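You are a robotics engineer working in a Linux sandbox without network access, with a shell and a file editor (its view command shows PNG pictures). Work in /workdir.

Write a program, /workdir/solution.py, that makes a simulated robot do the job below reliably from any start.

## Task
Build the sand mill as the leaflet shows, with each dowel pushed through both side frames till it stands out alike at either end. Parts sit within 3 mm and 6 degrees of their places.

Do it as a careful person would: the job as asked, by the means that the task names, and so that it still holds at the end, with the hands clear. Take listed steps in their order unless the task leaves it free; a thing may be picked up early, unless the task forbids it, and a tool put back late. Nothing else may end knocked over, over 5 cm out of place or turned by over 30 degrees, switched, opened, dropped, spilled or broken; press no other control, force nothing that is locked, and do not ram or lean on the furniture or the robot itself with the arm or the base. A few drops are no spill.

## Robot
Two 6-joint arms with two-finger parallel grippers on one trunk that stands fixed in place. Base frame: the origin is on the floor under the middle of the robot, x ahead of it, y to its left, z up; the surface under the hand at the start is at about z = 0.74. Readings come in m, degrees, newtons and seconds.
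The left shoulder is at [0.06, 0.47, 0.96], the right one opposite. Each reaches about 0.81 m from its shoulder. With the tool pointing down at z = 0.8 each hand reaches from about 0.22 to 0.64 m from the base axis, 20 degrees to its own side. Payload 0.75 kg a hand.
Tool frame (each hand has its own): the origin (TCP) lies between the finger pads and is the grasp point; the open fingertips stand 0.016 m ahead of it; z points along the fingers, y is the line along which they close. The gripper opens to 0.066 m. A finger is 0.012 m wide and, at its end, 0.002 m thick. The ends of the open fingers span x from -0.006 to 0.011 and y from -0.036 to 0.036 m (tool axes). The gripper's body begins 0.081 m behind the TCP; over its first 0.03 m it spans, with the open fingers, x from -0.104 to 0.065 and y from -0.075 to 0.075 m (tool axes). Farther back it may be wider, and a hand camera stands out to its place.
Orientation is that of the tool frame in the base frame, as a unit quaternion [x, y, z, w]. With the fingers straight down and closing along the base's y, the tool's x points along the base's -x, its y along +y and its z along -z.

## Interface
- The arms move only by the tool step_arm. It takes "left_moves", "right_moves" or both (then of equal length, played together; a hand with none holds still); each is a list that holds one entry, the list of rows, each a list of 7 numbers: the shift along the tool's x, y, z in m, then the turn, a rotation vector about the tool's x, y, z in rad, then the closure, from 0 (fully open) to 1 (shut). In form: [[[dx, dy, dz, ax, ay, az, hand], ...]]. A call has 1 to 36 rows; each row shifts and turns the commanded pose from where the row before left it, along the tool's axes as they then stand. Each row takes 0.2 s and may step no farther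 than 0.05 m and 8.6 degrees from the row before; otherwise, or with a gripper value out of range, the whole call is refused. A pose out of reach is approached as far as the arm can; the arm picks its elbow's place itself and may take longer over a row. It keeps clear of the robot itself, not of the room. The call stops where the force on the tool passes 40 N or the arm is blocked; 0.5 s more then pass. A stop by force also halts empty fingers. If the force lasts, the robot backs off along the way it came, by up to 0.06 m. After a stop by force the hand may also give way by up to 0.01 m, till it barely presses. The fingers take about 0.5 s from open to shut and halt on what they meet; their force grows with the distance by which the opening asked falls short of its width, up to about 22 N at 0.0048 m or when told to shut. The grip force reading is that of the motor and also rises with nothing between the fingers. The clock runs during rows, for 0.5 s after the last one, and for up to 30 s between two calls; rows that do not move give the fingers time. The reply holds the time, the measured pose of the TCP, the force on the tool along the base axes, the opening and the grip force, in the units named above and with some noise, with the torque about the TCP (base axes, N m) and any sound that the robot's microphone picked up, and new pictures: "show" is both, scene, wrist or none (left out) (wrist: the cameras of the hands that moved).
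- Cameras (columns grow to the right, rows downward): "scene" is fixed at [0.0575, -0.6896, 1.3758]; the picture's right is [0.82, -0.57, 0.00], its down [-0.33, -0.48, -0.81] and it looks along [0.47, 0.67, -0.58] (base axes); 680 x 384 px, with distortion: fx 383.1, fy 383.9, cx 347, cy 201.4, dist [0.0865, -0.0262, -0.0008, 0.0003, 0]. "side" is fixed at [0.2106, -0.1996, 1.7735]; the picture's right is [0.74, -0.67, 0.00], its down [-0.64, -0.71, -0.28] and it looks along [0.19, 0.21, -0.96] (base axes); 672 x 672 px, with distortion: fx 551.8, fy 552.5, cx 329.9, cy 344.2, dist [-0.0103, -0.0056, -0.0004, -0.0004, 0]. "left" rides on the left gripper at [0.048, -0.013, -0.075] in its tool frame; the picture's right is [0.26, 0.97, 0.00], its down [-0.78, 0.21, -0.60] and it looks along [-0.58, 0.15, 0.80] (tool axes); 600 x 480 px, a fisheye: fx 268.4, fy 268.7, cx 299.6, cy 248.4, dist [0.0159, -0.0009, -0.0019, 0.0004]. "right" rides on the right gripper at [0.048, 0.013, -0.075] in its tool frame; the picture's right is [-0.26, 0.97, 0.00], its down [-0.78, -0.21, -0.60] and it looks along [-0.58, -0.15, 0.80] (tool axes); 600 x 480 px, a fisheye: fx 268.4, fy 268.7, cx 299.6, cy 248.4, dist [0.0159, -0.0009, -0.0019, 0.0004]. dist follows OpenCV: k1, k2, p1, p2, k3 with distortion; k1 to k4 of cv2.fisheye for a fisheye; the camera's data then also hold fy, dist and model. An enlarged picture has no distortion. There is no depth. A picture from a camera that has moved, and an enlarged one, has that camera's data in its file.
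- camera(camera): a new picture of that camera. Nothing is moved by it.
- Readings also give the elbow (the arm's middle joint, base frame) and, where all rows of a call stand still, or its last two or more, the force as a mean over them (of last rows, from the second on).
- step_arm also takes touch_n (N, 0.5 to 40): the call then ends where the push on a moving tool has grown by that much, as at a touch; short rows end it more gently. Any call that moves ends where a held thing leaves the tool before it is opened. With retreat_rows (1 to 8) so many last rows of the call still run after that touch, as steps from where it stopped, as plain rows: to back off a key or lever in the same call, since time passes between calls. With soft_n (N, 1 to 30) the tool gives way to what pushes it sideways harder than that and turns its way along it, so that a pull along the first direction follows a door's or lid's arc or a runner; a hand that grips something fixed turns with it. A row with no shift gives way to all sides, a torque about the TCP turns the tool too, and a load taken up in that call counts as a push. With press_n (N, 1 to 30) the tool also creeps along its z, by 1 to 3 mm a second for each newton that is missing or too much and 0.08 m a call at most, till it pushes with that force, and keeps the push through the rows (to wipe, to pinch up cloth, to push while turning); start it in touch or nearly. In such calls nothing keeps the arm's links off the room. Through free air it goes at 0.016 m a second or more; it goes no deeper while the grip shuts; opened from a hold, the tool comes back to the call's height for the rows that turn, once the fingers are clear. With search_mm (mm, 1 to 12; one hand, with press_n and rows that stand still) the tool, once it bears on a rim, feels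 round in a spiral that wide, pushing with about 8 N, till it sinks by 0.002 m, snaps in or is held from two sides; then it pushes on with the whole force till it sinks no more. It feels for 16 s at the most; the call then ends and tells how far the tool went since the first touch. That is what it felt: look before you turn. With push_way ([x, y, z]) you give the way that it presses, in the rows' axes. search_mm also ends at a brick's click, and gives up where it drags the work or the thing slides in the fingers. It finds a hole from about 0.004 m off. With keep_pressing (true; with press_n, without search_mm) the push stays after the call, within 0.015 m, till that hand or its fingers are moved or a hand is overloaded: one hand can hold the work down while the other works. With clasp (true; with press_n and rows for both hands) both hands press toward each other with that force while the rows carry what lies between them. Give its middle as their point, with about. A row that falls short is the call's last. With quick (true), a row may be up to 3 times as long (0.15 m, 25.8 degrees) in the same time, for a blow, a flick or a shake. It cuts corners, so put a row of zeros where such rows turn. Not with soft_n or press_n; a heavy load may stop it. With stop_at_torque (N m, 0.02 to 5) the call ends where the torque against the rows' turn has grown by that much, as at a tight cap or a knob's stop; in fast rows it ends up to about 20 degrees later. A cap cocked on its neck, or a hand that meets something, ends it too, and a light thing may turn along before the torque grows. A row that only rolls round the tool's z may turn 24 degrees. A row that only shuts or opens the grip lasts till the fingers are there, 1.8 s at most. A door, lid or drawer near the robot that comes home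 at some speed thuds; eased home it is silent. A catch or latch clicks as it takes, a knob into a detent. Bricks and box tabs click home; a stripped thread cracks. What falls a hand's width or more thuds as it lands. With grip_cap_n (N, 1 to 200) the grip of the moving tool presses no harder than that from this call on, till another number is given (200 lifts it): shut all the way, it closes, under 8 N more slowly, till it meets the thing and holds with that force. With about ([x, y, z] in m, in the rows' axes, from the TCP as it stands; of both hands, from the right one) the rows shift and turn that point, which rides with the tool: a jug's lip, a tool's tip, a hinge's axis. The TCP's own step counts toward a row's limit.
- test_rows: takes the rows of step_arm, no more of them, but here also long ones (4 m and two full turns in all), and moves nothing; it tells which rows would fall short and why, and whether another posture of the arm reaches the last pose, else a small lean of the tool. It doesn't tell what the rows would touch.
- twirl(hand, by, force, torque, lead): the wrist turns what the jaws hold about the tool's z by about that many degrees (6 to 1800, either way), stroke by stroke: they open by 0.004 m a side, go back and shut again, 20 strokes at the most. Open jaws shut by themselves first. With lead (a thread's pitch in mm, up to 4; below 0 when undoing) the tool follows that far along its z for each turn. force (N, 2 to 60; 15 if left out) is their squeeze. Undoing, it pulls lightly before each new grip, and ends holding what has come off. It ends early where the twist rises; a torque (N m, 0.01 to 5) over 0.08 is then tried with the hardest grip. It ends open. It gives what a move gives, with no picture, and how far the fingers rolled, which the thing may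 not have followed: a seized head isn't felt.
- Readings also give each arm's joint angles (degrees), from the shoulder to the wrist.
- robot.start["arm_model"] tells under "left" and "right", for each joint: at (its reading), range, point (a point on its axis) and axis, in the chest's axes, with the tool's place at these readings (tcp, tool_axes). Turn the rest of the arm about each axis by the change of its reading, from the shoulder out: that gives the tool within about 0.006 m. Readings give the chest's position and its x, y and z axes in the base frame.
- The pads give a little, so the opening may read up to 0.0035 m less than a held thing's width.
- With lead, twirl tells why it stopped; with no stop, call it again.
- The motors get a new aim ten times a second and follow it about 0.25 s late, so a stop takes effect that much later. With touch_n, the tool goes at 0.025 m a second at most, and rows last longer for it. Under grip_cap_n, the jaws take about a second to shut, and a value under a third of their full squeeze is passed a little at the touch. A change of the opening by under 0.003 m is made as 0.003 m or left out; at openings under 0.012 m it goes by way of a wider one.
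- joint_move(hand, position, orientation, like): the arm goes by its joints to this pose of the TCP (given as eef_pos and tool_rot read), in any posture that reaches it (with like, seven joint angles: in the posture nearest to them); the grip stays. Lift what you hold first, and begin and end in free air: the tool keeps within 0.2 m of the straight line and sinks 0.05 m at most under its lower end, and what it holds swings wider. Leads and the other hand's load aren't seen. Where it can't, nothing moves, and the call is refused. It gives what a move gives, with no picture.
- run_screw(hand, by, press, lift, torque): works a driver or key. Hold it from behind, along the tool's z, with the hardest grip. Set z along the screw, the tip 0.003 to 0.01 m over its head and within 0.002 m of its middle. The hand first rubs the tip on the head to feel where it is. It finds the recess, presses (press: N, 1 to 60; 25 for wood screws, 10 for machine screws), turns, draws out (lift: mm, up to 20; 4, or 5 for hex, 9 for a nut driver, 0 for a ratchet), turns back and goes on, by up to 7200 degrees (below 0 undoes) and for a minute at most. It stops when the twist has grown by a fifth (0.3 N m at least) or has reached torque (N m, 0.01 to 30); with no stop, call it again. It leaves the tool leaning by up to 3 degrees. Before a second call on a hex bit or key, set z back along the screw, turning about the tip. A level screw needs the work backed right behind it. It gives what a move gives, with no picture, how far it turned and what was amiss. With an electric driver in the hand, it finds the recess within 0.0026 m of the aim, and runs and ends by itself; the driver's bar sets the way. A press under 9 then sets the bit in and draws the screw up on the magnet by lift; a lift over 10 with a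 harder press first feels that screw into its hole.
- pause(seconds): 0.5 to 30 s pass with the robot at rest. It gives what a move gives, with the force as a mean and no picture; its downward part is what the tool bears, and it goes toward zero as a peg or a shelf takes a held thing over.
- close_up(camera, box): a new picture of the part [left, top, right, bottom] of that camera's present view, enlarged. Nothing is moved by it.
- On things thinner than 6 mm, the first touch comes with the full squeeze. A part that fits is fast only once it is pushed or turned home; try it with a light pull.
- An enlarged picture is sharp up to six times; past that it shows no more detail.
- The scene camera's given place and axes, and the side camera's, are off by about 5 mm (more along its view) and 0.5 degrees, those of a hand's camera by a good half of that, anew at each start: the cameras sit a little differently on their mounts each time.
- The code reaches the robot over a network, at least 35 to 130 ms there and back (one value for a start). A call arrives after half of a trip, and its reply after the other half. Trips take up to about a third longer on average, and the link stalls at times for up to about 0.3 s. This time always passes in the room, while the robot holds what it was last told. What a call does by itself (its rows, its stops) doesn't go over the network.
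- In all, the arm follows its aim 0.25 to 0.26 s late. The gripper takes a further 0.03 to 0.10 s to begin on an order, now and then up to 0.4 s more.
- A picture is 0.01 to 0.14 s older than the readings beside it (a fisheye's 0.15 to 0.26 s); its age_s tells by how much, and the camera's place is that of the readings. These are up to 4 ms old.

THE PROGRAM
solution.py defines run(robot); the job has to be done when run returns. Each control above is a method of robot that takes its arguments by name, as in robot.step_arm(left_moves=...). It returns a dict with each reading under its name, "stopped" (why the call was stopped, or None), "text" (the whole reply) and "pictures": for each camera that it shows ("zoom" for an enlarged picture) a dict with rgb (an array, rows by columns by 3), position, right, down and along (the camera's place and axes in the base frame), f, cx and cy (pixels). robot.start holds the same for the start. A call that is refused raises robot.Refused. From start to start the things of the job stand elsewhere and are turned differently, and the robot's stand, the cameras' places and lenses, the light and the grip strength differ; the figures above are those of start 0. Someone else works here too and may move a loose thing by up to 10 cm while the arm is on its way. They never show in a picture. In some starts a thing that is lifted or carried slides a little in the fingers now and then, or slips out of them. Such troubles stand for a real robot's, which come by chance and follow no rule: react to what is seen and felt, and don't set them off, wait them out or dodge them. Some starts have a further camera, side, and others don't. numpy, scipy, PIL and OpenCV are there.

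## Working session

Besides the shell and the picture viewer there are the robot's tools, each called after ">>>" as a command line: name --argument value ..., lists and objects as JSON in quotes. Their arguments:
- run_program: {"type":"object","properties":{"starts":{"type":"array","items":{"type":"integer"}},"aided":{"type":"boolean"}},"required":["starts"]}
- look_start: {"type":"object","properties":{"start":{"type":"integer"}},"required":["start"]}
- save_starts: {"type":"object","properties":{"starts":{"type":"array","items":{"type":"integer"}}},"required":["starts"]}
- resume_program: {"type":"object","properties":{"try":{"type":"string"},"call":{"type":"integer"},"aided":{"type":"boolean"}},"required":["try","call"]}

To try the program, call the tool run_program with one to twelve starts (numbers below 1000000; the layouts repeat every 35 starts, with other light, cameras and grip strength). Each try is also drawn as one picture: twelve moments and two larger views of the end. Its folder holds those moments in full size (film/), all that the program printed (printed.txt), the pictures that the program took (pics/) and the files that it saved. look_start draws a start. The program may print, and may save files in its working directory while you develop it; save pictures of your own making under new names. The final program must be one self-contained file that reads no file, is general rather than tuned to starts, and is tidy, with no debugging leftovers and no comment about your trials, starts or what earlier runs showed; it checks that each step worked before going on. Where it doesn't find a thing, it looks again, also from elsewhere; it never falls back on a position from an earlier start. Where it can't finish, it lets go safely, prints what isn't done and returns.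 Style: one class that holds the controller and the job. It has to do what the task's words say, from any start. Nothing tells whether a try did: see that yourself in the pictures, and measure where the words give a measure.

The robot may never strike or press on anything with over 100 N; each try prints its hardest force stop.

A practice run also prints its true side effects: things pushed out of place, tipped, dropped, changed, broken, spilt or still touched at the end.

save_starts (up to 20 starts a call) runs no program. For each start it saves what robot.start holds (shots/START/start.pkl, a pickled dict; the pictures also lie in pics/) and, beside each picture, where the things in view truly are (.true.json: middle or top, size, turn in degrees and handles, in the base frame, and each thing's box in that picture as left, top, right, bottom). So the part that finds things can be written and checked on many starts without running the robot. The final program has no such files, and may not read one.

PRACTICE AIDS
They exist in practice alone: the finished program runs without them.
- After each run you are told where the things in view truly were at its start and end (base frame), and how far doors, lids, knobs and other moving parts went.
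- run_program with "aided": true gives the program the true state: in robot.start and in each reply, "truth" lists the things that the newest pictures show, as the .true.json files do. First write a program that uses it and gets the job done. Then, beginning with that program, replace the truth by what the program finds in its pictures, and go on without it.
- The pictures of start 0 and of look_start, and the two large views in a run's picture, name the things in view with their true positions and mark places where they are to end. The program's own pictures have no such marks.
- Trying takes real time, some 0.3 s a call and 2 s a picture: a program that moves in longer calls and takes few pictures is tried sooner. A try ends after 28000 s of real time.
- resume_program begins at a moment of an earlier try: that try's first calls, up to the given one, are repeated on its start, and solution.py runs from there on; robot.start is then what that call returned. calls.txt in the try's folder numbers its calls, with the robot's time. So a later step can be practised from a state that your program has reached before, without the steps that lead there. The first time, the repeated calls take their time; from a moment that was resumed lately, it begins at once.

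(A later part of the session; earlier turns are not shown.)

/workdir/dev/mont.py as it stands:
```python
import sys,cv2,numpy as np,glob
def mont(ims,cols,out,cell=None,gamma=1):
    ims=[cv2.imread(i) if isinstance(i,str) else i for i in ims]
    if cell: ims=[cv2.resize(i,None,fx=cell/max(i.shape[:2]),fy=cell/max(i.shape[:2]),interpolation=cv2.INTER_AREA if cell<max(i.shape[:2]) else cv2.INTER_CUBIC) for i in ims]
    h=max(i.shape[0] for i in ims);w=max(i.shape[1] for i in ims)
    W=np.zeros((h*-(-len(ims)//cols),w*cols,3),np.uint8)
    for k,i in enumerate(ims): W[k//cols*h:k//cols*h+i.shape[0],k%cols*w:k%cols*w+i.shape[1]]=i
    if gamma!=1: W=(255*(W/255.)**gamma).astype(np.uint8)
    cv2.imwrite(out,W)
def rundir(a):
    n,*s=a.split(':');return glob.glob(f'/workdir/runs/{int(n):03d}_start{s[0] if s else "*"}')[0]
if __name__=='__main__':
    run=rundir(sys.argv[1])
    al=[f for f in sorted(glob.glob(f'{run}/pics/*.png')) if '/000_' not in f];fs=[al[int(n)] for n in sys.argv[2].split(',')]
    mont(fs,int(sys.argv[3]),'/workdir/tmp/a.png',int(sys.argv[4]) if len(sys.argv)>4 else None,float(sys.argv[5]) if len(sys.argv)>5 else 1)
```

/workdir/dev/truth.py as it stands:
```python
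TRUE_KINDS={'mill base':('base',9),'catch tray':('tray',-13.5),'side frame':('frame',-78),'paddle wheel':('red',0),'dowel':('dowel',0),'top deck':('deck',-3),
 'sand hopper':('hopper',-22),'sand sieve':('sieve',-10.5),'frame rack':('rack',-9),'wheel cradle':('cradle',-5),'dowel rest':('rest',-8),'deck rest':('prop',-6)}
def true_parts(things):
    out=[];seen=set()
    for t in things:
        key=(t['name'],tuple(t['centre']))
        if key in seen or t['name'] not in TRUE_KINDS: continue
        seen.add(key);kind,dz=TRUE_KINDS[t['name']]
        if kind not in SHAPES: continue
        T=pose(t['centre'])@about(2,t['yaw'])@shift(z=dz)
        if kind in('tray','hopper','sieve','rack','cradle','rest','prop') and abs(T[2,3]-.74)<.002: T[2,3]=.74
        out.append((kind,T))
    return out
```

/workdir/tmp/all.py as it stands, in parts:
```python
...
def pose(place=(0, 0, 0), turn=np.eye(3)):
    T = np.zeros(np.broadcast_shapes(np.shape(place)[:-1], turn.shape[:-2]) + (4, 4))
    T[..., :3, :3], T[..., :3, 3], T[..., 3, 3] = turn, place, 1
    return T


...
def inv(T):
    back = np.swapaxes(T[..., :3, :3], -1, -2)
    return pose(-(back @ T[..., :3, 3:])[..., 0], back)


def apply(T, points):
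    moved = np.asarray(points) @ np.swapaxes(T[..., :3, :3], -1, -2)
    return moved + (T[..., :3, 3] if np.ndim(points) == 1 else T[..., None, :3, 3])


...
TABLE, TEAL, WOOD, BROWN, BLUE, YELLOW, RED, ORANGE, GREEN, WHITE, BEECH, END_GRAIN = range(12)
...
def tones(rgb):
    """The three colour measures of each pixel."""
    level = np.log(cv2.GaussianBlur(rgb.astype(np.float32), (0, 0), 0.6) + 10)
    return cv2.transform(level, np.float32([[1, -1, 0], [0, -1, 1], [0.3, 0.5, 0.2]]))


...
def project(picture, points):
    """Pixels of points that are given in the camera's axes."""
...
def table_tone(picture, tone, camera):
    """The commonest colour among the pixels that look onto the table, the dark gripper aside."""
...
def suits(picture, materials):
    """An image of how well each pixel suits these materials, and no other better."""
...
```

```bash
cd /workdir; cat src/c_vision.py; cat runs/076_start1036/pics/560_left.json; cat tmp/g4.py dev/refind.py
```

```text
# ---------------------------------------------------------------- pictures

# Each material's colour beside the table's, as log(red / green), log(blue / green) and log(brightness);
# then the direction in which its saturation varies, and the deviations along it, across it and in brightness.
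COLOURS = np.float32([
    [0.00, 0.00, -0.05, 0, 0.03, 0.03, 0.25],
    [-0.62, -0.13, -0.27, 0, 0.16, 0.04, 0.22],
    [0.25, -0.38, -0.15, -58, 0.10, 0.04, 0.33],
    [0.29, -0.30, -0.95, -52, 0.16, 0.07, 0.38],
    [-0.18, 0.43, -0.53, -50, 0.12, 0.06, 0.22],
    [0.29, -1.25, -0.35, -86, 0.55, 0.05, 0.32],
    [1.08, -0.07, -0.80, 0, 0.42, 0.06, 0.36],
    [0.66, -0.72, -0.50, -68, 0.45, 0.09, 0.45],
    [-0.62, -0.62, -0.80, 45, 0.36, 0.10, 0.50],
    [0.12, -0.14, -0.05, -50, 0.05, 0.03, 0.30],
    [0.34, -0.49, -0.28, -60, 0.09, 0.04, 0.38],
    [0.30, -0.38, -0.80, -55, 0.15, 0.05, 0.60]])
WHITENING = np.float32(spin(2, -COLOURS[:, 3] * DEG) / COLOURS[:, 4:, None])


def tones(rgb):
    """The three colour measures of each pixel."""
    level = np.log(cv2.GaussianBlur(rgb.astype(np.float32), (0, 0), 0.6) + 10)
    return cv2.transform(level, np.float32([[1, -1, 0], [0, -1, 1], [0.3, 0.5, 0.2]]))


def likeness(tone, material):
    """From 0 to 1: how well these colours suit the material (one for all, or one each)."""
    off = tone - COLOURS[material, :3]
    off = np.einsum("ijk,ik->ij", WHITENING[material], off) if np.ndim(material) else off @ WHITENING[material].T
    return 1 / (1 + np.einsum("...i,...i", off, off) / 8) ** 2


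def project(picture, points):
    """Pixels of points that are given in the camera's axes."""
    x, y, z = np.moveaxis(points, -1, 0)
    k = picture.get("dist")
    if picture.get("model") == "fisheye":
        side = np.maximum(np.hypot(x, y), 1e-9)
        angle = np.arctan2(side, z)
        scale = angle * np.polyval([*k[::-1], 1], angle ** 2) / side
        x, y = x * scale, y * scale
    else:
        x, y = x / np.maximum(z, 1e-3), y / np.maximum(z, 1e-3)
        if k is not None:
            r2 = np.minimum(x * x + y * y, 2)
            scale = np.polyval([k[4], k[1], k[0], 1], r2)
            x, y = (x * scale + 2 * k[2] * x * y + k[3] * (r2 + 2 * x * x),
                    y * scale + 2 * k[3] * x * y + k[2] * (r2 + 2 * y * y))
    return np.stack([x * picture["f"] + picture["cx"], y * picture.get("fy", picture["f"]) + picture["cy"]], -1)


def rays(picture, pixels):
    """Unit directions, in the camera's axes, through these pixels."""
    flat = (np.asarray(pixels, float) - [picture["cx"], picture["cy"]]) / [picture["f"], picture.get("fy", picture["f"])]
    k = picture.get("dist")
    if picture.get("model") == "fisheye":
        angle = seen = np.linalg.norm(flat, axis=-1, keepdims=True)
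        for _ in range(3):
            angle = seen / np.polyval([*k[::-1], 1], angle ** 2)
        return np.concatenate([unit(flat) * np.sin(angle), np.cos(angle)], -1)
    true = flat
    for _ in range(0 if k is None else 4):
        true = flat / np.polyval([k[4], k[1], k[0], 1], (true ** 2).sum(-1, keepdims=True))
    return unit(np.concatenate([true, np.ones_like(true[..., :1])], -1))


def in_view(picture, points, border=4):
    pixels = project(picture, points)
    size = np.array(picture["rgb"].shape[1::-1])
    ahead = points[..., 2] > 0.49 * norm(points)
    return ahead & (pixels >= border).all(-1) & (pixels < size - border).all(-1)


def hidden(points, bodies):
    """Which points (camera's axes) lie behind one of the bodies: (solids, pose, margin)."""
    behind = np.zeros(len(points), bool)
    ways = unit(points)
    for solids, T, margin in bodies:
        eye = -T[:3, 3] @ T[:3, :3]
        for body in solids:
            middle = apply(T, body["middle"])
            along = ways @ middle
            near = np.flatnonzero((middle @ middle - along ** 2 < (body["radius"] + max(margin, 0)) ** 2) & ~behind)
            if not len(near):
                continue
            normals = body["planes"][:, :3]
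            rate = points[near] @ T[:3, :3] @ normals.T
            cross = (margin - body["planes"][:, 3] - normals @ eye) / np.where(rate == 0, 1e-12, rate)
            enter = np.where(rate < 0, cross, 0).max(1)
            leave = np.where(rate >= 0, cross, 1).min(1)
            behind[near] = enter < np.minimum(leave, 1)
    return behind


def refracted(edges, eye, pane):
    """Where a wheel's edges seem to be, for an eye that looks through one of its clear discs."""
    inner, thick, radius = pane
    edges = edges[(np.abs(edges[:, 1]) < inner + thick / 4) | (edges[:, 1] * (eye[1] - edges[:, 1]) > 0)]
    side, sight = np.sign(eye[1]), unit(eye - edges[:, :3])
    cosine, depth = np.maximum(side * sight[:, 1], 1e-6), inner - side * edges[:, 1]
    crossing = edges[:, :3] + sight * (depth / cosine)[:, None]
    through = (norm(crossing[:, ::2]) < radius) & (depth > -thick / 4) & (abs(eye[1]) > inner)
    edges[:, 1] += through * side * thick * (1 - cosine / np.sqrt(1.25 + cosine ** 2))
    return edges


def apparent_edges(form, eye):
    """A part's edge samples for an eye (in the part's axes), with the outlines of its turned faces."""
    if "pane" in form:
        return refracted(form["edges"], eye, form["pane"])
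    stand = form["stand"][:3, :3]
    eye = eye @ stand / MM
    rows = [form["edges"]]
    for r0, z0, r1, z1, material in form["cones"]:
        slope = (r1 - r0) / (z1 - z0)
        cosine = (r0 + slope * (eye[2] - z0)) / max(np.hypot(eye[0], eye[1]), 1e-6)
        for s in (1, -1) if abs(cosine) < 0.98 else ():
            out, across = spin(2, np.arctan2(eye[1], eye[0]) + s * np.arccos(cosine))[:, :2].T
            normal = unit(out - slope * Z)
            front, back = (stand @ (normal - 0.2 * s * across), 6 * r0 * MM, material), (
                stand @ (normal + 0.2 * s * across), 0, material)
            line = straight_edge(stand @ (r0 * out + z0 * Z), stand @ (r1 * out + z1 * Z), front, back, 2)
            line[:, :3] *= MM
            rows.append(line)
    return np.vstack(rows)


def marks(picture, form, T, bodies, most=500):
    """The edge samples that a part at pose T (camera's axes) shows in a picture."""
    eye = -T[:3, 3] @ T[:3, :3]
    edges = apparent_edges(form, eye)
    sight = eye - edges[:, :3]
    faces = edges[:, 6:].reshape(-1, 2, 5)
    across = unit(np.cross(edges[:, 3:6], sight))
    facing = np.einsum("ijk,ik->ij", faces[..., :3], sight) > 0
    inward = unit(np.einsum("ijk,ijk->ij", faces[..., :3], faces[:, ::-1, :3])[..., None] * faces[..., :3]
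                  - faces[:, ::-1, :3])
    reach = np.einsum("ijk,ik->ij", inward, across) * faces[..., 3]
    width = np.abs(reach) * facing * picture["f"] / np.linalg.norm(sight, axis=1)[:, None]
    points = apply(T, edges[:, :3])
    smooth = facing.all(1) & (np.einsum("ij,ij->i", faces[:, 0, :3], faces[:, 1, :3]) > 0.6) & form["turned"]
    keep = np.flatnonzero((width.max(1) > 2) & ~smooth & in_view(picture, points))
    keep = keep[~hidden(points[keep], [(form["solids"], T, -0.3 * MM), *bodies])]
    if len(keep) < 16:
        return None
    keep = keep[np.linspace(0, len(keep) - 1, min(most, len(keep))).astype(int)]
    edges, faces, points, width = edges[keep], faces[keep], points[keep], width[keep]
    index, first = np.arange(len(keep)), width.argmax(1)
    pixel = project(picture, points)
    rate = np.stack([project(picture, points + 1e-5 * axis) - pixel for axis in T[:3, :3].T], -1) / 1e-5
    along = unit(np.einsum("ijk,ik->ij", rate, edges[:, 3:6]))
    normal = np.c_[along[:, 1], -along[:, 0]]
    push = np.einsum("ij,ijk->ik", normal, rate)
    away = -np.sign(np.einsum("ij,ij->i", push, inward[keep, first]))[:, None]
    push, other = push * away, width[index, 1 - first]
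    return {"point": edges[:, :3], "pixel": pixel, "normal": normal * away,
            "rate": np.c_[push, np.cross(edges[:, :3], push)],
            "inner": faces[index, first, 4].astype(int),
            "outer": np.where(other > 3, faces[index, 1 - first, 4], -1).astype(int),
            "weight": np.where((other > 0.5) & (other < 2.5), 0.4, 1.0)}


def edge_scores(picture, seen, reach):
    """Across each edge sample, pixel by pixel: how much it looks like that edge, and the exact offset."""
    normal = seen["normal"]
    steps = np.arange(-reach - 3, reach + 4)[None, :, None]
    line = seen["pixel"][:, None] + steps * normal[:, None]
    tone = sum(cv2.remap(picture["tone"], (line + k * (normal[:, ::-1] * [1, -1])[:, None]).astype(np.float32),
                         None, cv2.INTER_LINEAR, borderMode=cv2.BORDER_REPLICATE) for k in (-1.5, 0, 1.5)) / 3
    level = np.exp(tone @ np.float32([[0.7, -0.3, -0.3], [-0.2, -0.2, 0.8], [1, 1, 1]]))
    change = np.linalg.norm(level[:, 2:] - level[:, :-2], axis=2)
    before, here, after = change[:, 1:-3], change[:, 2:-2], change[:, 3:-1]
    peak = (here >= before) & (here > after)
    offset = np.arange(-reach, reach + 1) + peak * (after - before) / np.maximum(2 * (2 * here - before - after), 1e-6)
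    row, at = np.nonzero(peak & (here > 0.02))
    inner = likeness((tone[row, at + 1] + tone[row, at]) / 2, seen["inner"][row])
    outside = (tone[row, at + 5] + tone[row, at + 6]) / 2
    outer = np.where(seen["outer"][row] >= 0, likeness(outside, seen["outer"][row]), 0.6)
    contrast = (here[row, at] / np.linalg.norm(level[row, at + 3], axis=1)) ** 2
    score = np.zeros(here.shape, np.float32)
    score[row, at] = contrast / (contrast + 0.06 ** 2) * np.minimum(2 * inner, 1) * np.minimum(0.15 + 1.7 * outer, 1)
    return score, offset


def soften(score, width):
    """Lets each peak reach sideways, falling off over about that many pixels."""
    soft = score.copy()
    for k in range(1, min(int(2 * width) + 1, score.shape[1])):
        fall = np.float32(np.exp(-0.5 * (k / width) ** 2))
        np.maximum(soft[:, k:], score[:, :-k] * fall, out=soft[:, k:])
        np.maximum(soft[:, :-k], score[:, k:] * fall, out=soft[:, :-k])
    return soft


def best_step(seen, score, root, dice):
    """The small motion, drawn from the spread root @ root.T, that lays most samples on edges."""
    reach = score.shape[1] // 2
    rate = (seen["rate"] @ root).astype(np.float32)
    rows = np.arange(len(rate)) * score.shape[1]
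    leverage = np.einsum("ij,ji->i", rate, np.linalg.solve(rate.T @ rate + 30 * np.eye(6), rate.T))
    weight = np.minimum(1 + leverage / leverage.mean(), 8)
    mean, scatter = np.zeros(6), 1.3 * np.eye(6)
    for count in (900, 400, 300, 300):
        tries = mean + dice.standard_normal((count, 6)) @ scatter.T
        tries[0] = mean
        width = np.clip(0.2 * np.linalg.norm(rate @ scatter, axis=1).mean(), 1.0, 6.0)
        at = np.clip(np.rint(tries.astype(np.float32) @ rate.T) + reach, 0, 2 * reach).astype(np.int32)
        merit = soften(score, width).ravel()[at + rows] @ (weight / weight.sum()) - 0.002 * (tries ** 2).sum(1)
        elite = tries[np.argsort(-merit)[:16]]
        mean = elite[0]
        scatter = np.linalg.cholesky(0.5 * np.cov(elite.T) + 0.04 * scatter @ scatter.T)
    return root @ mean


def fit(picture, form, T, doubt, bodies=(), seed=0, rounds=3):
    """Lays a part onto a picture, from a guess T (camera's axes) with covariance doubt (part's axes).

    Gives the pose, its squared distance from the guess in deviations, the share of edge samples that were found
    (of all, and of those that fix the worst-found direction), their number and middle, and what they alone say
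    about a small motion from that pose (information matrix and vector).
    Blur may shift all edges outward or inward alike; that shift is fitted too."""
    dice = np.random.default_rng(seed)
    guess, prior = T, np.linalg.inv(doubt)
    root = np.linalg.cholesky(doubt)
    for turn in range(rounds):
        seen = marks(picture, form, T, bodies, 250 if turn < rounds - 1 else 600)
        if seen is None:
            return None
        sway = np.linalg.norm(seen["rate"] @ root, axis=1)
        reach = int(np.clip(3 * np.percentile(sway, 80) + 3, 5, 110))
        score, offset = edge_scores(picture, seen, reach)
        step = best_step(seen, score, root, dice) if reach > 6 else np.zeros(6)
        rate, index, drift, bias = seen["rate"], np.arange(len(score)), log(inv(guess) @ T), 0.0
        for width in (2.5, 1.8, 1.3, 1.0, 0.8, 0.7):
            miss = offset - bias - (rate @ step)[:, None]
            pull = score * np.exp(-0.5 * np.minimum((miss / width) ** 2, 50))
            at = pull.argmax(1)
            weight = pull[index, at] * seen["weight"]
            weight = weight / (0.5 ** 2 * max(1, weight.sum() / 40))
            common = weight / (weight.sum() + 1 / 0.3 ** 2)
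            weighted = (rate - common @ rate).T * weight
            matrix, vector = weighted @ rate, weighted @ offset[index, at]
            step = np.linalg.solve(matrix + prior, vector - prior @ drift)
            bias = common @ (offset[index, at] - rate @ step)
        T = T @ exp(step)
        root = np.linalg.cholesky(np.linalg.inv(prior + matrix * 0.003 * 20 ** turn))
    found = score[index, at] * (np.abs(offset[index, at] - bias - rate @ step) < 1.2)
    drift = log(inv(guess) @ T)
    hoped, got = ((rate.T * w * seen["weight"]) @ rate + np.linalg.inv(spread(0.7, 1.5)) for w in (1, found))
    return {"pose": T, "surprise": drift @ prior @ drift, "share": np.average(found, weights=seen["weight"]),
            "weakest": np.linalg.eigvals(np.linalg.solve(hoped, got)).real.min(), "count": len(found),
            "middle": seen["point"].mean(0), "matrix": matrix, "vector": vector - matrix @ step, "jolted": False}


def refit(picture, form, T, doubt, jolt, bodies):
    """Like fit; where the result is poor, it looks farther afield and takes what is clearly better."""
    def merit(found):
        return found["share"] + 0.5 * found["weakest"] - min(found["surprise"], 60) / 150

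    near = fit(picture, form, T, doubt, bodies)
    if near is None or (near["share"] > 0.6 and near["weakest"] > 0.35 and near["surprise"] < 25):
        return near
    far = max(filter(None, (fit(picture, form, T, doubt + jolt, bodies, seed) for seed in range(3))), key=merit, default=near)
    margin = 0.06 + 1.2 / np.sqrt(min(near["count"], far["count"])) * (near["surprise"] < 25)
    return dict(far, jolted=True) if far["share"] > 0.5 and merit(far) > merit(near) + margin else near


def table_tone(picture, tone, camera):
    """The commonest colour among the pixels that look onto the table, the dark gripper aside."""
    grid = np.stack(np.meshgrid(np.linspace(0.27, 0.65, 60), np.linspace(-0.5, 0.5, 120), TABLE_TOP), -1).reshape(-1, 3)
    points = apply(inv(camera), grid)
    column, row = project(picture, points[in_view(picture, points)]).T.astype(int)
    samples = tone[row, column]
    samples = samples[samples[:, 2] > np.percentile(samples[:, 2], 90) - 0.6]
    some = samples[::max(1, len(samples) // 200)]
    close = norm((samples - some[:, None]) / [0.04, 0.04, 0.15]) < 1
    return samples[close[close.sum(1).argmax()]].mean(0)
{"position": [0.2492, 0.381, 0.9924], "right": [0.3639, 0.8435, -0.395], "down": [0.5935, 0.117, 0.7964], "along": [0.7179, -0.5242, -0.458], "f": 268.4, "cx": 299.6, "cy": 248.4, "fy": 268.7, "dist": [0.0159, -0.0009, -0.0019, 0.0004], "model": "fisheye", "age_s": 0.234}import sys
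import re,os
exec(open('/workdir/dev/refind.py').read().split('if __name__')[0])
def finds(d):
    L=open(d+'/log.txt',errors='ignore').read().split('\n');p=0;cur=None;out=[]
    for l in L:
        g=re.match(r'\[(\d+) \d+s\] +(.*)',l)
        if not g: continue
        n,t=int(g[1]),g[2]
        if t.startswith('find '): cur=dict(d=d,n=n,name=t[5:].strip(),p=p,k=0);out.append(cur)
        elif cur and t.startswith('watch'): cur['k']+=1
        elif cur and t.startswith(('survey','FOUND')): p=max(p,cur['p']+cur['k']);cur=None
        elif (h:=re.match(r'm\d+ p(\d+)',t)): p=max(p,int(h[1]))
    return out
def setup(run,n):
    d=rundir(run);c=next(c for c in finds(d) if c['n']>=n)
    tags=[int(os.path.basename(f).split('_')[1]) for f in glob.glob(d+'/state_*.pkl')];tag=max(t for t in tags if t<=c['n'])
    m=state(run,f'{tag}_');V=views_of(d,c['p']+1,c['p']+c['k']);return m,V,c['name']
if __name__=='__main__':
    m,V,name=setup(sys.argv[1],int(sys.argv[2]));focus=np.array(eval(sys.argv[3]));m.kind.pop(name,None);kind=name.split()[0]
    m.tint(V,RESTING[kind][0][2],RESTING[kind][-1][2]);ims=[];cs=[]
    for v in V:
        c=project(v,apply(inv(v['eye']),focus));x,y=np.clip(c-80,0,[440,320]).astype(int);crop=lambda im:cv2.resize(im[y:y+160,x:x+160],None,fx=2,fy=2,interpolation=cv2.INTER_CUBIC)
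        ims.append(crop(v['rgb'][:,:,::-1].copy()));c=v['colour'];cs.append(crop(np.uint8(np.stack([(-c).clip(0)*400,c.clip(0)*400,0*c],-1))))
    mont(ims+cs,len(V),'/workdir/tmp/a.png',260,.8)
"""refind.py RUN:START name first_call last_call state_tag [kind override]: replays a find offline with the general search"""
import sys
exec(open('/workdir/dev/lib.py').read())
from mont import rundir
def views_of(run,a,b):
    fs=sorted((f for f in glob.glob(run+'/pics/*.png') if '/000_' not in f and not f.endswith('_scene.png')),key=lambda f:int(f.split('/')[-1].split('_')[0]))
    P=pickle.load(open(run+'/pics.pkl','rb'));out=[]
    for n,f in zip(sorted(k for k in P if k),fs):
        if a<=n<=b and n in P and P[n].get('model')=='fisheye':
            p=dict(P[n]);p['rgb']=cv2.imread(f)[:,:,::-1].copy();p['tone']=tones(p['rgb'])-p['table'];p['tilt']=.7;p['number']=n;out.append(p)
    return out
SandMill.revisit=lambda self,views:iter(views)
def screens(self,hand,camera,but=()):
    back,own=inv(camera),self.local[hand+' camera']
    return [(FINGERS[s]['solids'],inv(own)@shift(y=s*33),2*MM) for s in(1,-1)]+[(SHAPES[k]['solids'],back@self.place(n),.3*MM) for n,k in self.kind.items() if n not in but and self.parent[n] not in HANDS]
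SandMill.screens=screens
def show(views,kind,T,out='/workdir/tmp/a.png'):
    ims=[]
    for v in views:
        c=project(v,apply(inv(v['eye'])@T,SHAPES[kind]['points'].mean(0)));im=draw(v,[(SHAPES[kind],inv(v['eye'])@T,v['screens'])],2,False)
        x,y=np.clip(2*c-200,0,[800,560]).astype(int);ims.append(im[y:y+400,x:x+400].copy())
    mont(ims,3,out,None,.8)
if __name__=='__main__':
    run,name,a,b,tag=sys.argv[1:6];m=state(run,tag);V=views_of(rundir(run),int(a),int(b));kind=name.split()[0]
    focus=np.r_[m.place(name)[:2,3],TABLE_TOP];print(len(V),'views, focus',focus)
    m.kind.pop(name);t=time.time();e,T,checks=m.seek_propped(V,kind,focus);print(e,time.time()-t)
    if T is not None: print('middle',apply(T,SHAPES[kind]['points'].mean(0)));show(V,kind,T)
```

```bash
cd /workdir; cat src/f_sight.py; cat src/e_core.py | head -150
```

```text
    # ------------------------------------------------------------ looking

    def arm_shapes(self, hand):
        """The fingers, the palm and the links of an arm, each with its pose."""
        stand = self.place(hand + " stand")
        turns, elbow = chain(self.q[hand] + self.offsets[hand])[:2]
        return hand_shapes(hand, self.place(hand), self.opening[hand]) + [
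            (LINK, stand @ pose(elbow, turns[2])), (LINK, stand @ pose(turn=turns[1]))]

    def screens(self, hand, camera, but=()):
        """All that may hide something from a hand's camera at that pose."""
        back, own = inv(camera), self.local[hand + " camera"]
        bodies = [(FINGERS[s]["solids"], inv(own) @ shift(y=s * self.opening[hand] / 2), 2 * MM) for s in (1, -1)]
        bodies += [(form["solids"], back @ T, 2 * MM) for form, T in self.arm_shapes(OTHER[hand])]
        return bodies + [(SHAPES[kind]["solids"], back @ self.place(name), 0.3 * MM)
                         for name, kind in self.kind.items() if name not in but]

    def develop(self, hand, picture):
        tone = tones(picture["rgb"])
        if hand not in self.table_tone:
            self.table_tone[hand] = table_tone(picture, tone, self.place(hand + " camera"))
        exposure = np.float32([0, 0, 0 if picture.get("model") == "fisheye" else 0.2])
        return dict(picture, hand=hand, tone=tone - self.table_tone[hand] + exposure)

    def slip(self, name, mm, degrees):
        """The spread of a held part's motion between the pads, in its own axes."""
        change = adjoint(inv(self.local[name]) @ shift(3.5, 0, 11))
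        return change @ spread(mm * np.array([1, 0.2, 1]), degrees * np.array([0.5, 1, 0.5])) @ change.T

    def jolt(self, name):
        """The spread of a part's pose after a slip or a knock."""
        if self.parent[name] in HANDS:
            return spread((0.4, 5, 0.4), 0.5) if name in self.fitted and name in self.dowels else self.slip(name, 7, 10)
        if name in self.frames and name in self.fitted:
            return 9 * np.outer(LEANING, LEANING)
        if self.parent[name] is not None:
            return spread(2, 2)
        roll = np.r_[np.cross(Y, self.place(name)[2, :3]) * 0.028, Y] * 15 * DEG * (self.kind[name] in WHEELS)
        return self.upright(self.place(name), (6, 6, 0.3), (0.2, 0.2, 5)) + np.outer(roll, roll)

    def give(self, name):
        """The spread by which a held dowel may lift and tip the frames that it leads through, and the deck with them."""
        if name not in (*self.frames, "deck") or not {*map(self.held, HANDS)} & {*self.dowels} & {*self.fitted}:
            return np.zeros((6, 6))
        change = adjoint(inv(self.place(name)) @ self.place("base"))
        return change @ spread((0.1, 0, 1.5), (0, 0.6, 0)) @ change.T

    def match(self, picture, name):
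        """Measures a part in a picture just taken. True if it is there, False if not, None if out of sight."""
        camera, form = picture["hand"] + " camera", SHAPES[self.kind[name]]
        guess, doubt = inv(self.place(camera)) @ self.place(name), self.doubt(name, camera) + MODEL_ERROR + self.give(name)
        screens = self.screens(picture["hand"], self.place(camera), but=[name])
        # From across the mill, so little shows of a dowel being pushed in that another could be taken for its end.
        jolt = self.jolt(name) * (self.parent[name] != OTHER[picture["hand"]] or name not in {*self.dowels} & {*self.fitted})
        found = self.last_fit = refit(picture, form, guess, doubt, jolt, screens)
        if found is None:
            return None
        if found["share"] < (0.3 if np.trace(doubt[:3, :3]) < (8 * MM) ** 2 else 0.55):
            return False
        if found["surprise"] > 25:
            if name in self.fitted or found["share"] < 0.7 or found["weakest"] < 0.35 or found["count"] < 100:
                return False
            self.loosen(name, spread(3, 3))
        if found["jolted"]:
            self.loosen(name, jolt)
        self.absorb(name, camera, found)
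        return True

    def absorb(self, name, camera, found):
        """Takes a fit into the filter, blurred by what the models may be off; a large step is taken in two."""
        sight, change = np.r_[inv(found["pose"])[:3, 3] - found["middle"], 0, 0, 0], adjoint(pose(found["middle"]))
        error = change @ (spread(0.1, 0.1) + 0.003 ** 2 * np.outer(sight, sight)) @ change.T + self.give(name)
        blur = np.linalg.inv(np.eye(6) + found["matrix"] @ error)
        for weight in (0.03, 1):
            step = log(inv(self.place(name)) @ self.place(camera) @ found["pose"])
            if weight == 1 or norm(step[3:]) > 1.5 * DEG:
                self.learn(self.rates(name, camera), weight * blur @ found["matrix"],
                           weight * blur @ (found["vector"] + found["matrix"] @ step))

    def look(self, hand, *names, close=False, at=None):
        """Measures parts with a hand's camera, and tells for each what match does.
        Then it looks closer at each of them, or at all around one point."""
        for arm in HANDS:
            self.loosen(arm, spread(0.1, 0.03))
        whole = self.develop(hand, self.robot.camera(camera=hand)["pictures"][hand])
        seen = [self.match(whole, name) for name in names]
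        found = [name for name, there in zip(names, seen) if there]
        for name in found if close else ():
            self.look_closer(hand, apply(self.place(name), SHAPES[self.kind[name]]["points"]), [name])
        if at is not None and found:
            self.look_closer(hand, at + 0.03 * np.vstack([np.eye(3), -np.eye(3)]), found)
        return seen

    def look_closer(self, hand, points, names):
        """Measures parts in an enlarged picture of these points, unless they are large enough as they are."""
        lens, points = self.lens[hand], apply(inv(self.place(hand + " camera")), points)
        pixels = project(lens, points[in_view(lens, points)])
        if len(pixels) < 4 or np.ptp(pixels, axis=0).max() > 260:
            return
        half = max(np.ptp(pixels, axis=0).max() / 2 + 12, 60)
        middle = np.clip((pixels.min(0) + pixels.max(0)) / 2, half, np.array(lens["rgb"].shape[1::-1]) - half - 1)
        box = [int(v) for v in (*(middle - half), *(middle + half))]
        picture = self.develop(hand, self.robot.close_up(camera=hand, box=box)["pictures"]["zoom"])
        for name in names:
            self.match(picture, name)

    def insight(self, hand, tool, name):
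        """How much a picture from that pose of the tool would tell about a part."""
        camera = tool @ self.local[hand + " camera"]
        seen = marks(self.lens[hand], SHAPES[self.kind[name]], inv(camera) @ self.place(name),
                     self.screens(hand, camera, but=[name]), 200)
        if seen is None:
            return 0.0
        matrix = seen["rate"].T @ seen["rate"] / max(1, len(seen["rate"]) / 40)
        return 0.5 * np.linalg.slogdet(np.eye(6) + spread(1, 1) @ np.linalg.solve(np.eye(6) + matrix @ MODEL_ERROR, matrix))[1]

    def viewpoints(self, hand, focus, names, keep_clear=()):
        """Postures from which a hand's camera shows these parts well, the best first; with no parts, new ones from afar."""
        ranges = ((-180, 10, -180, 180), (180, 85, 180, 280)) if names else ((-180, 0, -180, 280), (180, 50, 180, 400))
        azimuth, tilt, roll, distance = self.dice.uniform(*ranges, (1500, 4)).T
        eye = self.local[hand + " camera"][:3, 3] / MM
        tools = pose(focus) @ pointing(azimuth, tilt, roll) @ shift(0.15 * distance - eye[0], -eye[1], -distance - eye[2])
        if names:
            tools[0] = self.place(hand)
        q = self.joints(hand, tools)
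        cost = strain(q) + 0.3 * np.abs(np.abs(q - self.q[hand]).max(1) - (0 if names else 1.2))
        some = np.argsort(cost)[:min(300, np.isfinite(cost).sum())]
        if len(some):
            some = some[self.gaps(hand, q[some], self.obstacles(hand, more=keep_clear)) > CLEARANCE][:40]
        gain = [sum(self.insight(hand, tools[k], name) for name in names) for k in some]
        return q[some[np.argsort(cost[some] - gain)]]


# ---------------------------------------------------------------- the controller and the job

MODEL_ERROR = spread(0.15, 0.12)
CLEARANCE, LIFT = 22 * MM, 30 * MM
# Ever bolder searches for a route: waypoints, loss of room at an end, its gain with distance, clearance, risk to a load.
ROUTE_ROUNDS = ((70, 2 * MM, 0.15, CLEARANCE, 4), (140, 2 * MM, 0.08, 18 * MM, 5), (220, 3 * MM, 0.03, 14 * MM, 30))
EVIDENCE = 0.6


class Setback(Exception):
    """A step didn't go as planned. The message may be followed by the name of a part that has to be looked for."""


class Failure(Exception):
    """The job can't be finished."""


class SandMill:
    def __init__(self, robot):
        self.robot = robot
        self.dice = np.random.default_rng(0)
        self.parent, self.local, self.block, self.kind = {}, {}, {}, {}
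        self.cover = np.zeros((0, 0))
        self.q, self.opening, self.offsets = {}, {}, {}
        self.aim, self.closure, self.resting = {}, {}, {}
        self.adrift, self.firm, self.surplus, self.shunned = {*HANDS}, {}, {}, {hand: [] for hand in HANDS}
        self.shoulder, self.table_tone, self.lens = {}, {}, {}
        self.hold, self.gripped, self.lost = {}, {}, set()
        self.frames, self.dowels, self.fitted = [], [], {}
        self.site, self.holder, self.first_side, self.reserved = None, None, 1, []
        self.table, self.surveyed = ConvexHull(GROUND.reshape(-1, 3)[:, :2]).equations, False
        start = robot.start
        for hand in HANDS:
            picture = start["pictures"][hand]
            axes = Rotation.from_matrix(np.array([picture[k] for k in ("right", "down", "along")]).T).as_matrix()
            shoulder = np.add(start["chest position"], start["arm_model"][hand]["point"][1])
            self.shoulder[hand], self.offsets[hand], self.lens[hand] = shoulder, np.zeros(6), picture
            self.add(hand + " stand", None, pose(shoulder), spread(4, 0.4))
            self.add(hand + " arm", hand + " stand", np.eye(4), np.diag(([0.5, 0.5, 0.5, 2, 1.5, 2] * np.array(DEG)) ** 2))
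            self.add(hand, hand + " arm", np.eye(4), spread(0.35, 0.1))
            self.q[hand] = self.posture(start, hand)
            mount = inv(pose(shoulder) @ forward(self.q[hand])) @ pose(picture["position"], axes)
            self.add(hand + " camera", hand, mount, spread((2.5, 2.5, 3.5), 0.35))
            self.aim[hand], self.closure[hand], self.resting[hand] = aims_for(self.q[hand], 0), 0.0, self.q[hand]
        self.take(start)

    # ------------------------------------------------------------ what is known
    # Stands, arms, hands, cameras and parts form a tree of poses. Each has six numbers in the filter:
    # a small motion in its own axes or, for an arm, the errors of its six joints.

    def add(self, name, parent, T, doubt, kind=None):
        if name not in self.block:
            self.block[name] = slice(len(self.cover), len(self.cover) + 6)
            self.cover = np.pad(self.cover, (0, 6))
        block = self.block[name]
        self.cover[block], self.cover[:, block] = 0, 0
        self.cover[block, block] = doubt
        self.parent[name], self.local[name] = parent, T
        if kind:
            self.kind[name] = kind

    def place(self, name):
        return np.eye(4) if name is None else self.place(self.parent[name]) @ self.local[name]

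    def rates(self, name, seen_from=None):
        """How the pose of one thing, seen from another, changes with the numbers in the filter."""
        if name is None:
            return np.zeros((6, len(self.cover)))
        rates = adjoint(inv(self.local[name])) @ self.rates(self.parent[name])
        rates[:, self.block[name]] = jacobian(self.q[name[:-4]]) if name.endswith(" arm") else np.eye(6)
        if seen_from:
            rates -= adjoint(inv(self.place(name)) @ self.place(seen_from)) @ self.rates(seen_from)
        return rates

    def doubt(self, name, seen_from=None):
        rates = self.rates(name, seen_from)
        return rates @ self.cover @ rates.T

    def loosen(self, name, doubt):
        self.cover[self.block[name], self.block[name]] += doubt

    def learn(self, rates, matrix, vector):
        """Takes in a measurement, given as an information matrix and vector."""
        across = self.cover @ rates.T
        gain = across @ np.linalg.inv(np.eye(len(rates)) + matrix @ rates @ across)
        self.cover = self.cover - gain @ matrix @ across.T
        self.cover = (self.cover + self.cover.T) / 2
        change = gain @ vector
        for name, block in self.block.items():
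            if name.endswith(" arm"):
                self.offsets[name[:-4]] += change[block]
                self.local[name] = forward(self.q[name[:-4]] + self.offsets[name[:-4]])
            else:
                self.local[name] = self.local[name] @ exp(change[block])

    def assume(self, rates, changes, deviation):
        """Takes in something that has to be so: numbers that have these rates are to change by that much."""
        self.learn(rates, np.eye(len(rates)) / deviation ** 2, np.asarray(changes) / deviation ** 2)

    def attach(self, name, parent):
        """From now on the part moves with that parent."""
        change = np.eye(len(self.cover))
        change[self.block[name]] = self.rates(name, parent)
        self.local[name], self.parent[name] = inv(self.place(parent)) @ self.place(name), parent
        self.cover = change @ self.cover @ change.T

    def turn_round(self, name):
        """Names the axes of a part that is the same both ways round the other way."""
        change = np.eye(len(self.cover))
        change[self.block[name], self.block[name]] = adjoint(about(2, 180))
        self.local[name], self.cover = self.local[name] @ about(2, 180), change @ self.cover @ change.T

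    def held(self, hand):
        return next((name for name in self.kind if self.parent[name] == hand), None)

    def carried_by(self, name, carrier):
        return name is not None and (name == carrier or self.carried_by(self.parent[name], carrier))

    def posture(self, reply, hand):
        """The joint angles, made finer with the reading of the tool's pose."""
        q = np.delete(reply[hand + "_joint angles"], 2) * JOINT_SIGNS[hand] * DEG
        read = pose(reply[hand + "_eef_pos"] - self.shoulder[hand],
                    Rotation.from_quat(reply[hand + "_tool_rot"]).as_matrix())
        rates = jacobian(q)
        weighted = rates.T @ np.linalg.inv(spread(0.1, 0.04))
        return q + np.linalg.solve(weighted @ rates + np.eye(6) / (0.035 * DEG) ** 2,
                                   weighted @ log(inv(forward(q)) @ read))

    def take(self, reply):
        """Takes in the readings. What is left of an arm's error fades as the arm moves on."""
        self.reply = reply
        for hand in HANDS:
            q, block = self.posture(reply, hand), self.block[hand]
            keep = np.exp(-np.abs(q - self.q[hand]).sum() / 0.8)
            self.cover[block] *= keep
            self.cover[:, block] *= keep
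            self.loosen(hand, (1 - keep ** 2) * spread(0.35, 0.1) + spread(0.05, 0.015))
            self.local[hand] = exp(keep * log(self.local[hand]))
            self.local[hand + " arm"] = forward(q + self.offsets[hand])
            self.q[hand], self.opening[hand] = q, reply[hand + "_opening"] / MM

    def joints(self, hand, T):
        """The joint readings at which the tool truly has that pose."""
        return backward(inv(self.place(hand + " stand")) @ T @ inv(self.local[hand])) - self.offsets[hand]

    def tool(self, hand, q):
        return self.place(hand + " stand") @ forward(q + self.offsets[hand]) @ self.local[hand]
```

```bash
cd /workdir; export OMP_NUM_THREADS=1 OPENBLAS_NUM_THREADS=1; cat dev/lib.py | head -40; cat > tmp/h1.py <<'E'
import sys,json;sys.path.insert(0,'/workdir/dev')
exec(open('/workdir/dev/lib.py').read())
from mont import mont
r='/workdir/runs/076_start1036/pics/'
def load(n):
    p=json.load(open(r+n+'.json'));p['rgb']=cv2.imread(r+n+'.png')[:,:,::-1].copy()
    p['eye']=pose(p['position'],Rotation.from_matrix(np.array([p[k] for k in('right','down','along')]).T).as_matrix());return p
p0=load('000_left');tt=table_tone(p0,tones(p0['rgb']),p0['eye'])
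ims=[];cs=[];ds=[]
for n in '555_left 558_left 560_left 562_left 591_left 598_left 612_left 618_left'.split():
    p=load(n);p['tone']=tones(p['rgb'])-tt
    c=project(p,apply(inv(p['eye']),np.array([.376,.326,.763])));x,y=np.clip(c-70,0,[460,340]).astype(int)
    crop=lambda im:cv2.resize(im[y:y+140,x:x+140],None,fx=2.6,fy=2.6,interpolation=cv2.INTER_CUBIC)
    ims.append(crop(p['rgb'][:,:,::-1].copy()));c=suits(p,[RED])-.4;cs.append(crop(np.uint8(np.stack([(-c).clip(0)*400,c.clip(0)*400,0*c],-1))))
mont(ims[:4]+cs[:4]+ims[4:]+cs[4:],4,'/workdir/tmp/a.png')
E
python3 tmp/h1.py
```

```text
import sys,glob,pickle,time
sys.path.insert(0,'/workdir/dev');sys.path.insert(0,'/workdir')
open('/workdir/tmp/all.py','w').write(''.join(open(_f).read() for _f in sorted(glob.glob('/workdir/src/*.py'))))
exec(compile(open('/workdir/tmp/all.py').read(),'/workdir/tmp/all.py','exec'))
np.set_printoptions(precision=4,suppress=True,linewidth=200)
from mont import mont
def cam_T(p): return pose(p['position'],Rotation.from_matrix(np.array([p['right'],p['down'],p['along']]).T).as_matrix())
def mmdeg(T): return np.round(log(T)/np.r_[[MM]*3,[DEG]*3],2)
def draw(pic,items,scale=2,crop=True):
    im=cv2.resize(pic['rgb'][:,:,::-1],None,fx=scale,fy=scale,interpolation=cv2.INTER_CUBIC);al=[]
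    for sh,T,hide in items:
        m=marks(pic,sh,T,hide,10000)
        if m is None: continue
        for u,n in zip(m['pixel'],m['normal']):
            c=(u+.5)*scale-.5;t=np.array([-n[1],n[0]])*2
            cv2.line(im,tuple(((c-t)*16).astype(int)),tuple(((c+t)*16).astype(int)),(255,0,255) if scale>2 else (0,255,0),1 if scale>2 else 2,cv2.LINE_AA,4);al.append(c)
    if crop and al:
        a=np.maximum(np.min(al,0)-30,0).astype(int);b=(np.max(al,0)+30).astype(int);im=im[a[1]:b[1],a[0]:b[0]]
    return im
exec(open('/workdir/dev/truth.py').read())
from tools_layout import things as layout_things
class FakeRobot:
    def __init__(s,start): s.start=start
def set_q(m,q,opening):
    for h in HANDS:
        block=m.block[h];keep=np.exp(-np.abs(q[h]-m.q[h]).sum()/0.8)
        m.cover[block]*=keep;m.cover[:,block]*=keep
        m.loosen(h,(1-keep**2)*spread(.35,.1)+spread(.05,.015));m.local[h]=exp(keep*log(m.local[h]))
        m.local[h+' arm']=forward(q[h]+m.offsets[h]);m.q[h]=q[h];m.opening[h]=opening[h]
def fake(s):
    m=SandMill(FakeRobot(pickle.load(open(f'/workdir/shots/{s}/start.pkl','rb'))));n={}
    for kind,T in true_parts(layout_things(s)):
        n[kind]=n.get(kind,0)+1
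        m.add(kind+(f' {n[kind]}' if kind in('frame','dowel','red') else ''),None,T,spread(.5,.5),kind)
    return m
def state(run,tag):
    from mont import rundir
    d=rundir(run);f=sorted(glob.glob(f'{d}/state_{tag}*.pkl'))[0];D=pickle.load(open(f,'rb'))[0]
    m=SandMill.__new__(SandMill);m.shunned={h:[] for h in HANDS};m.surveyed=True;m.__dict__.update(D);m.fitted=dict.fromkeys(D['fitted'])
    st=pickle.load(open('/workdir/shots/0/start.pkl','rb'));m.lens={h:st['pictures'][h] for h in HANDS};return m
```

View /workdir/tmp/a.png

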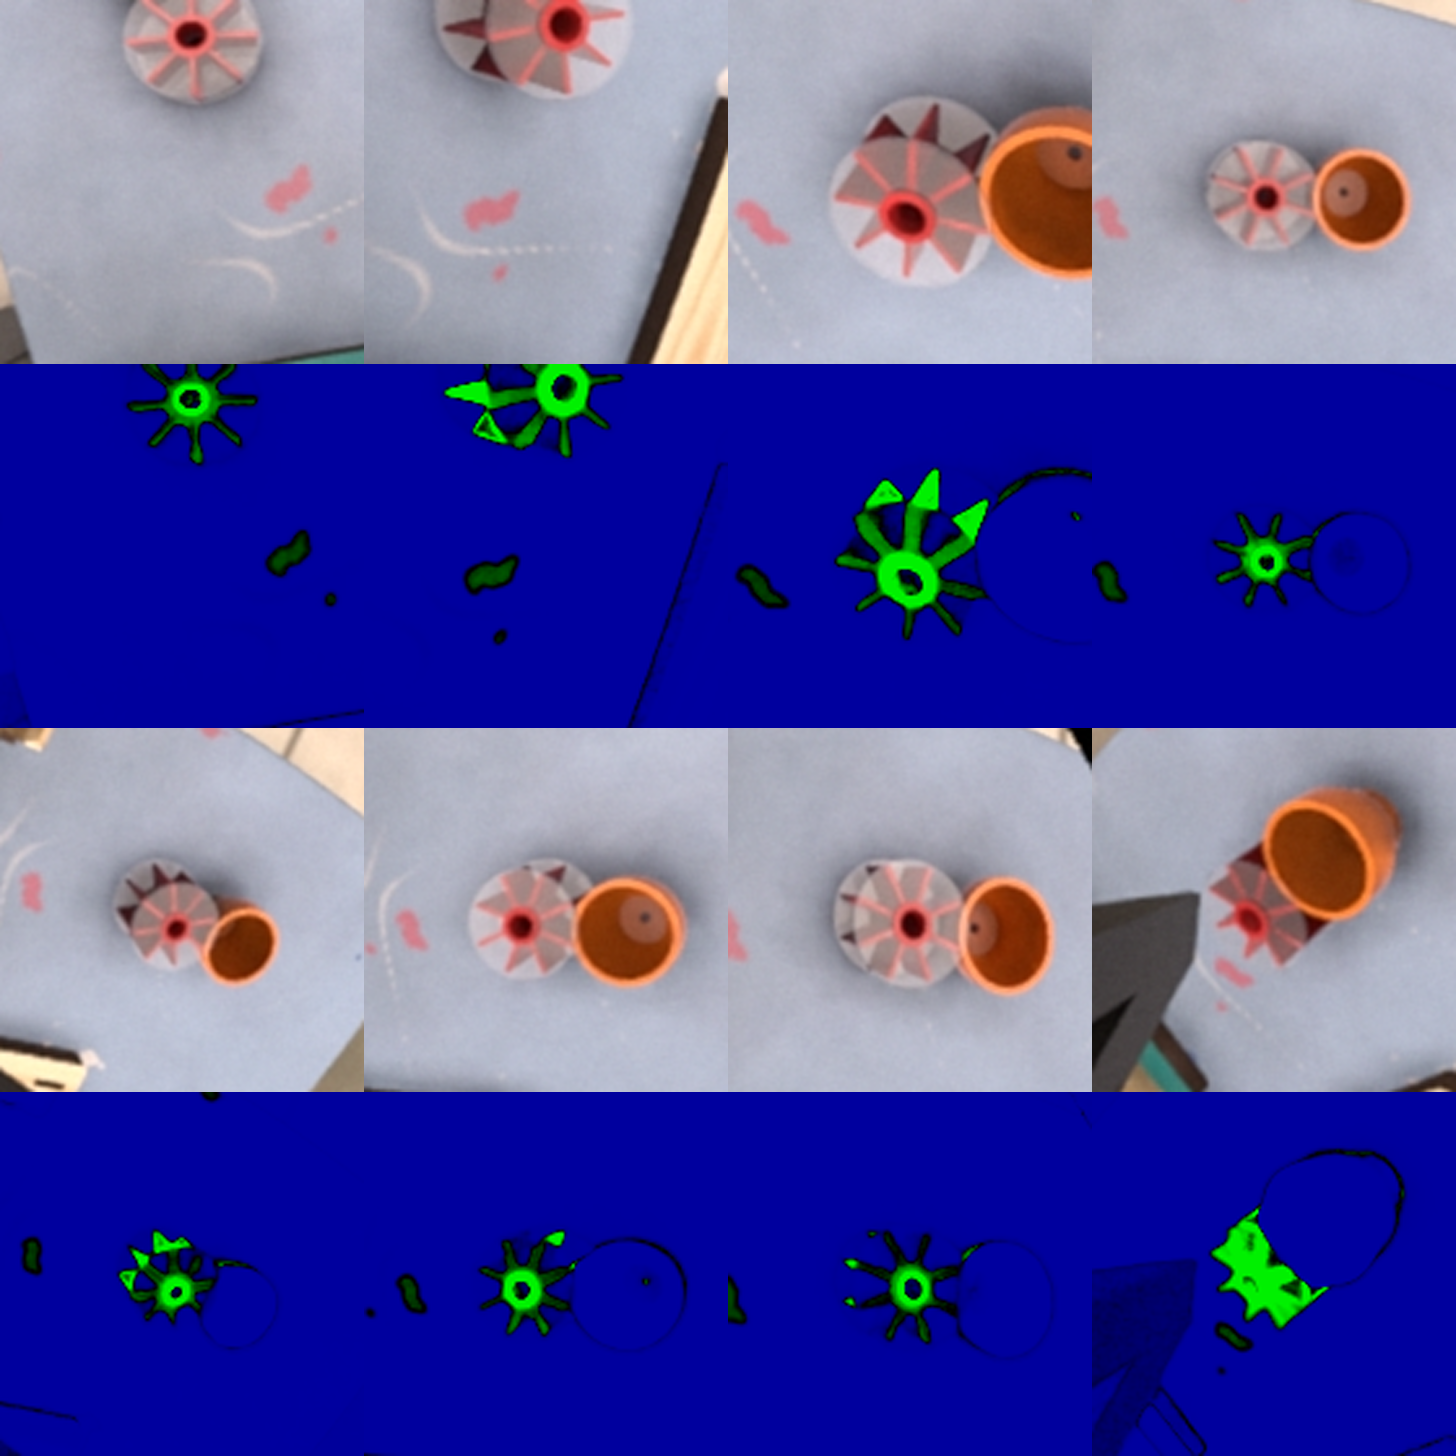

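>>> save_starts --starts '[1036]'

```text
shots/1036: start.pkl, pics/000_scene.true.json, pics/000_right.true.json, pics/000_left.true.json, pics/000_side.true.json
```

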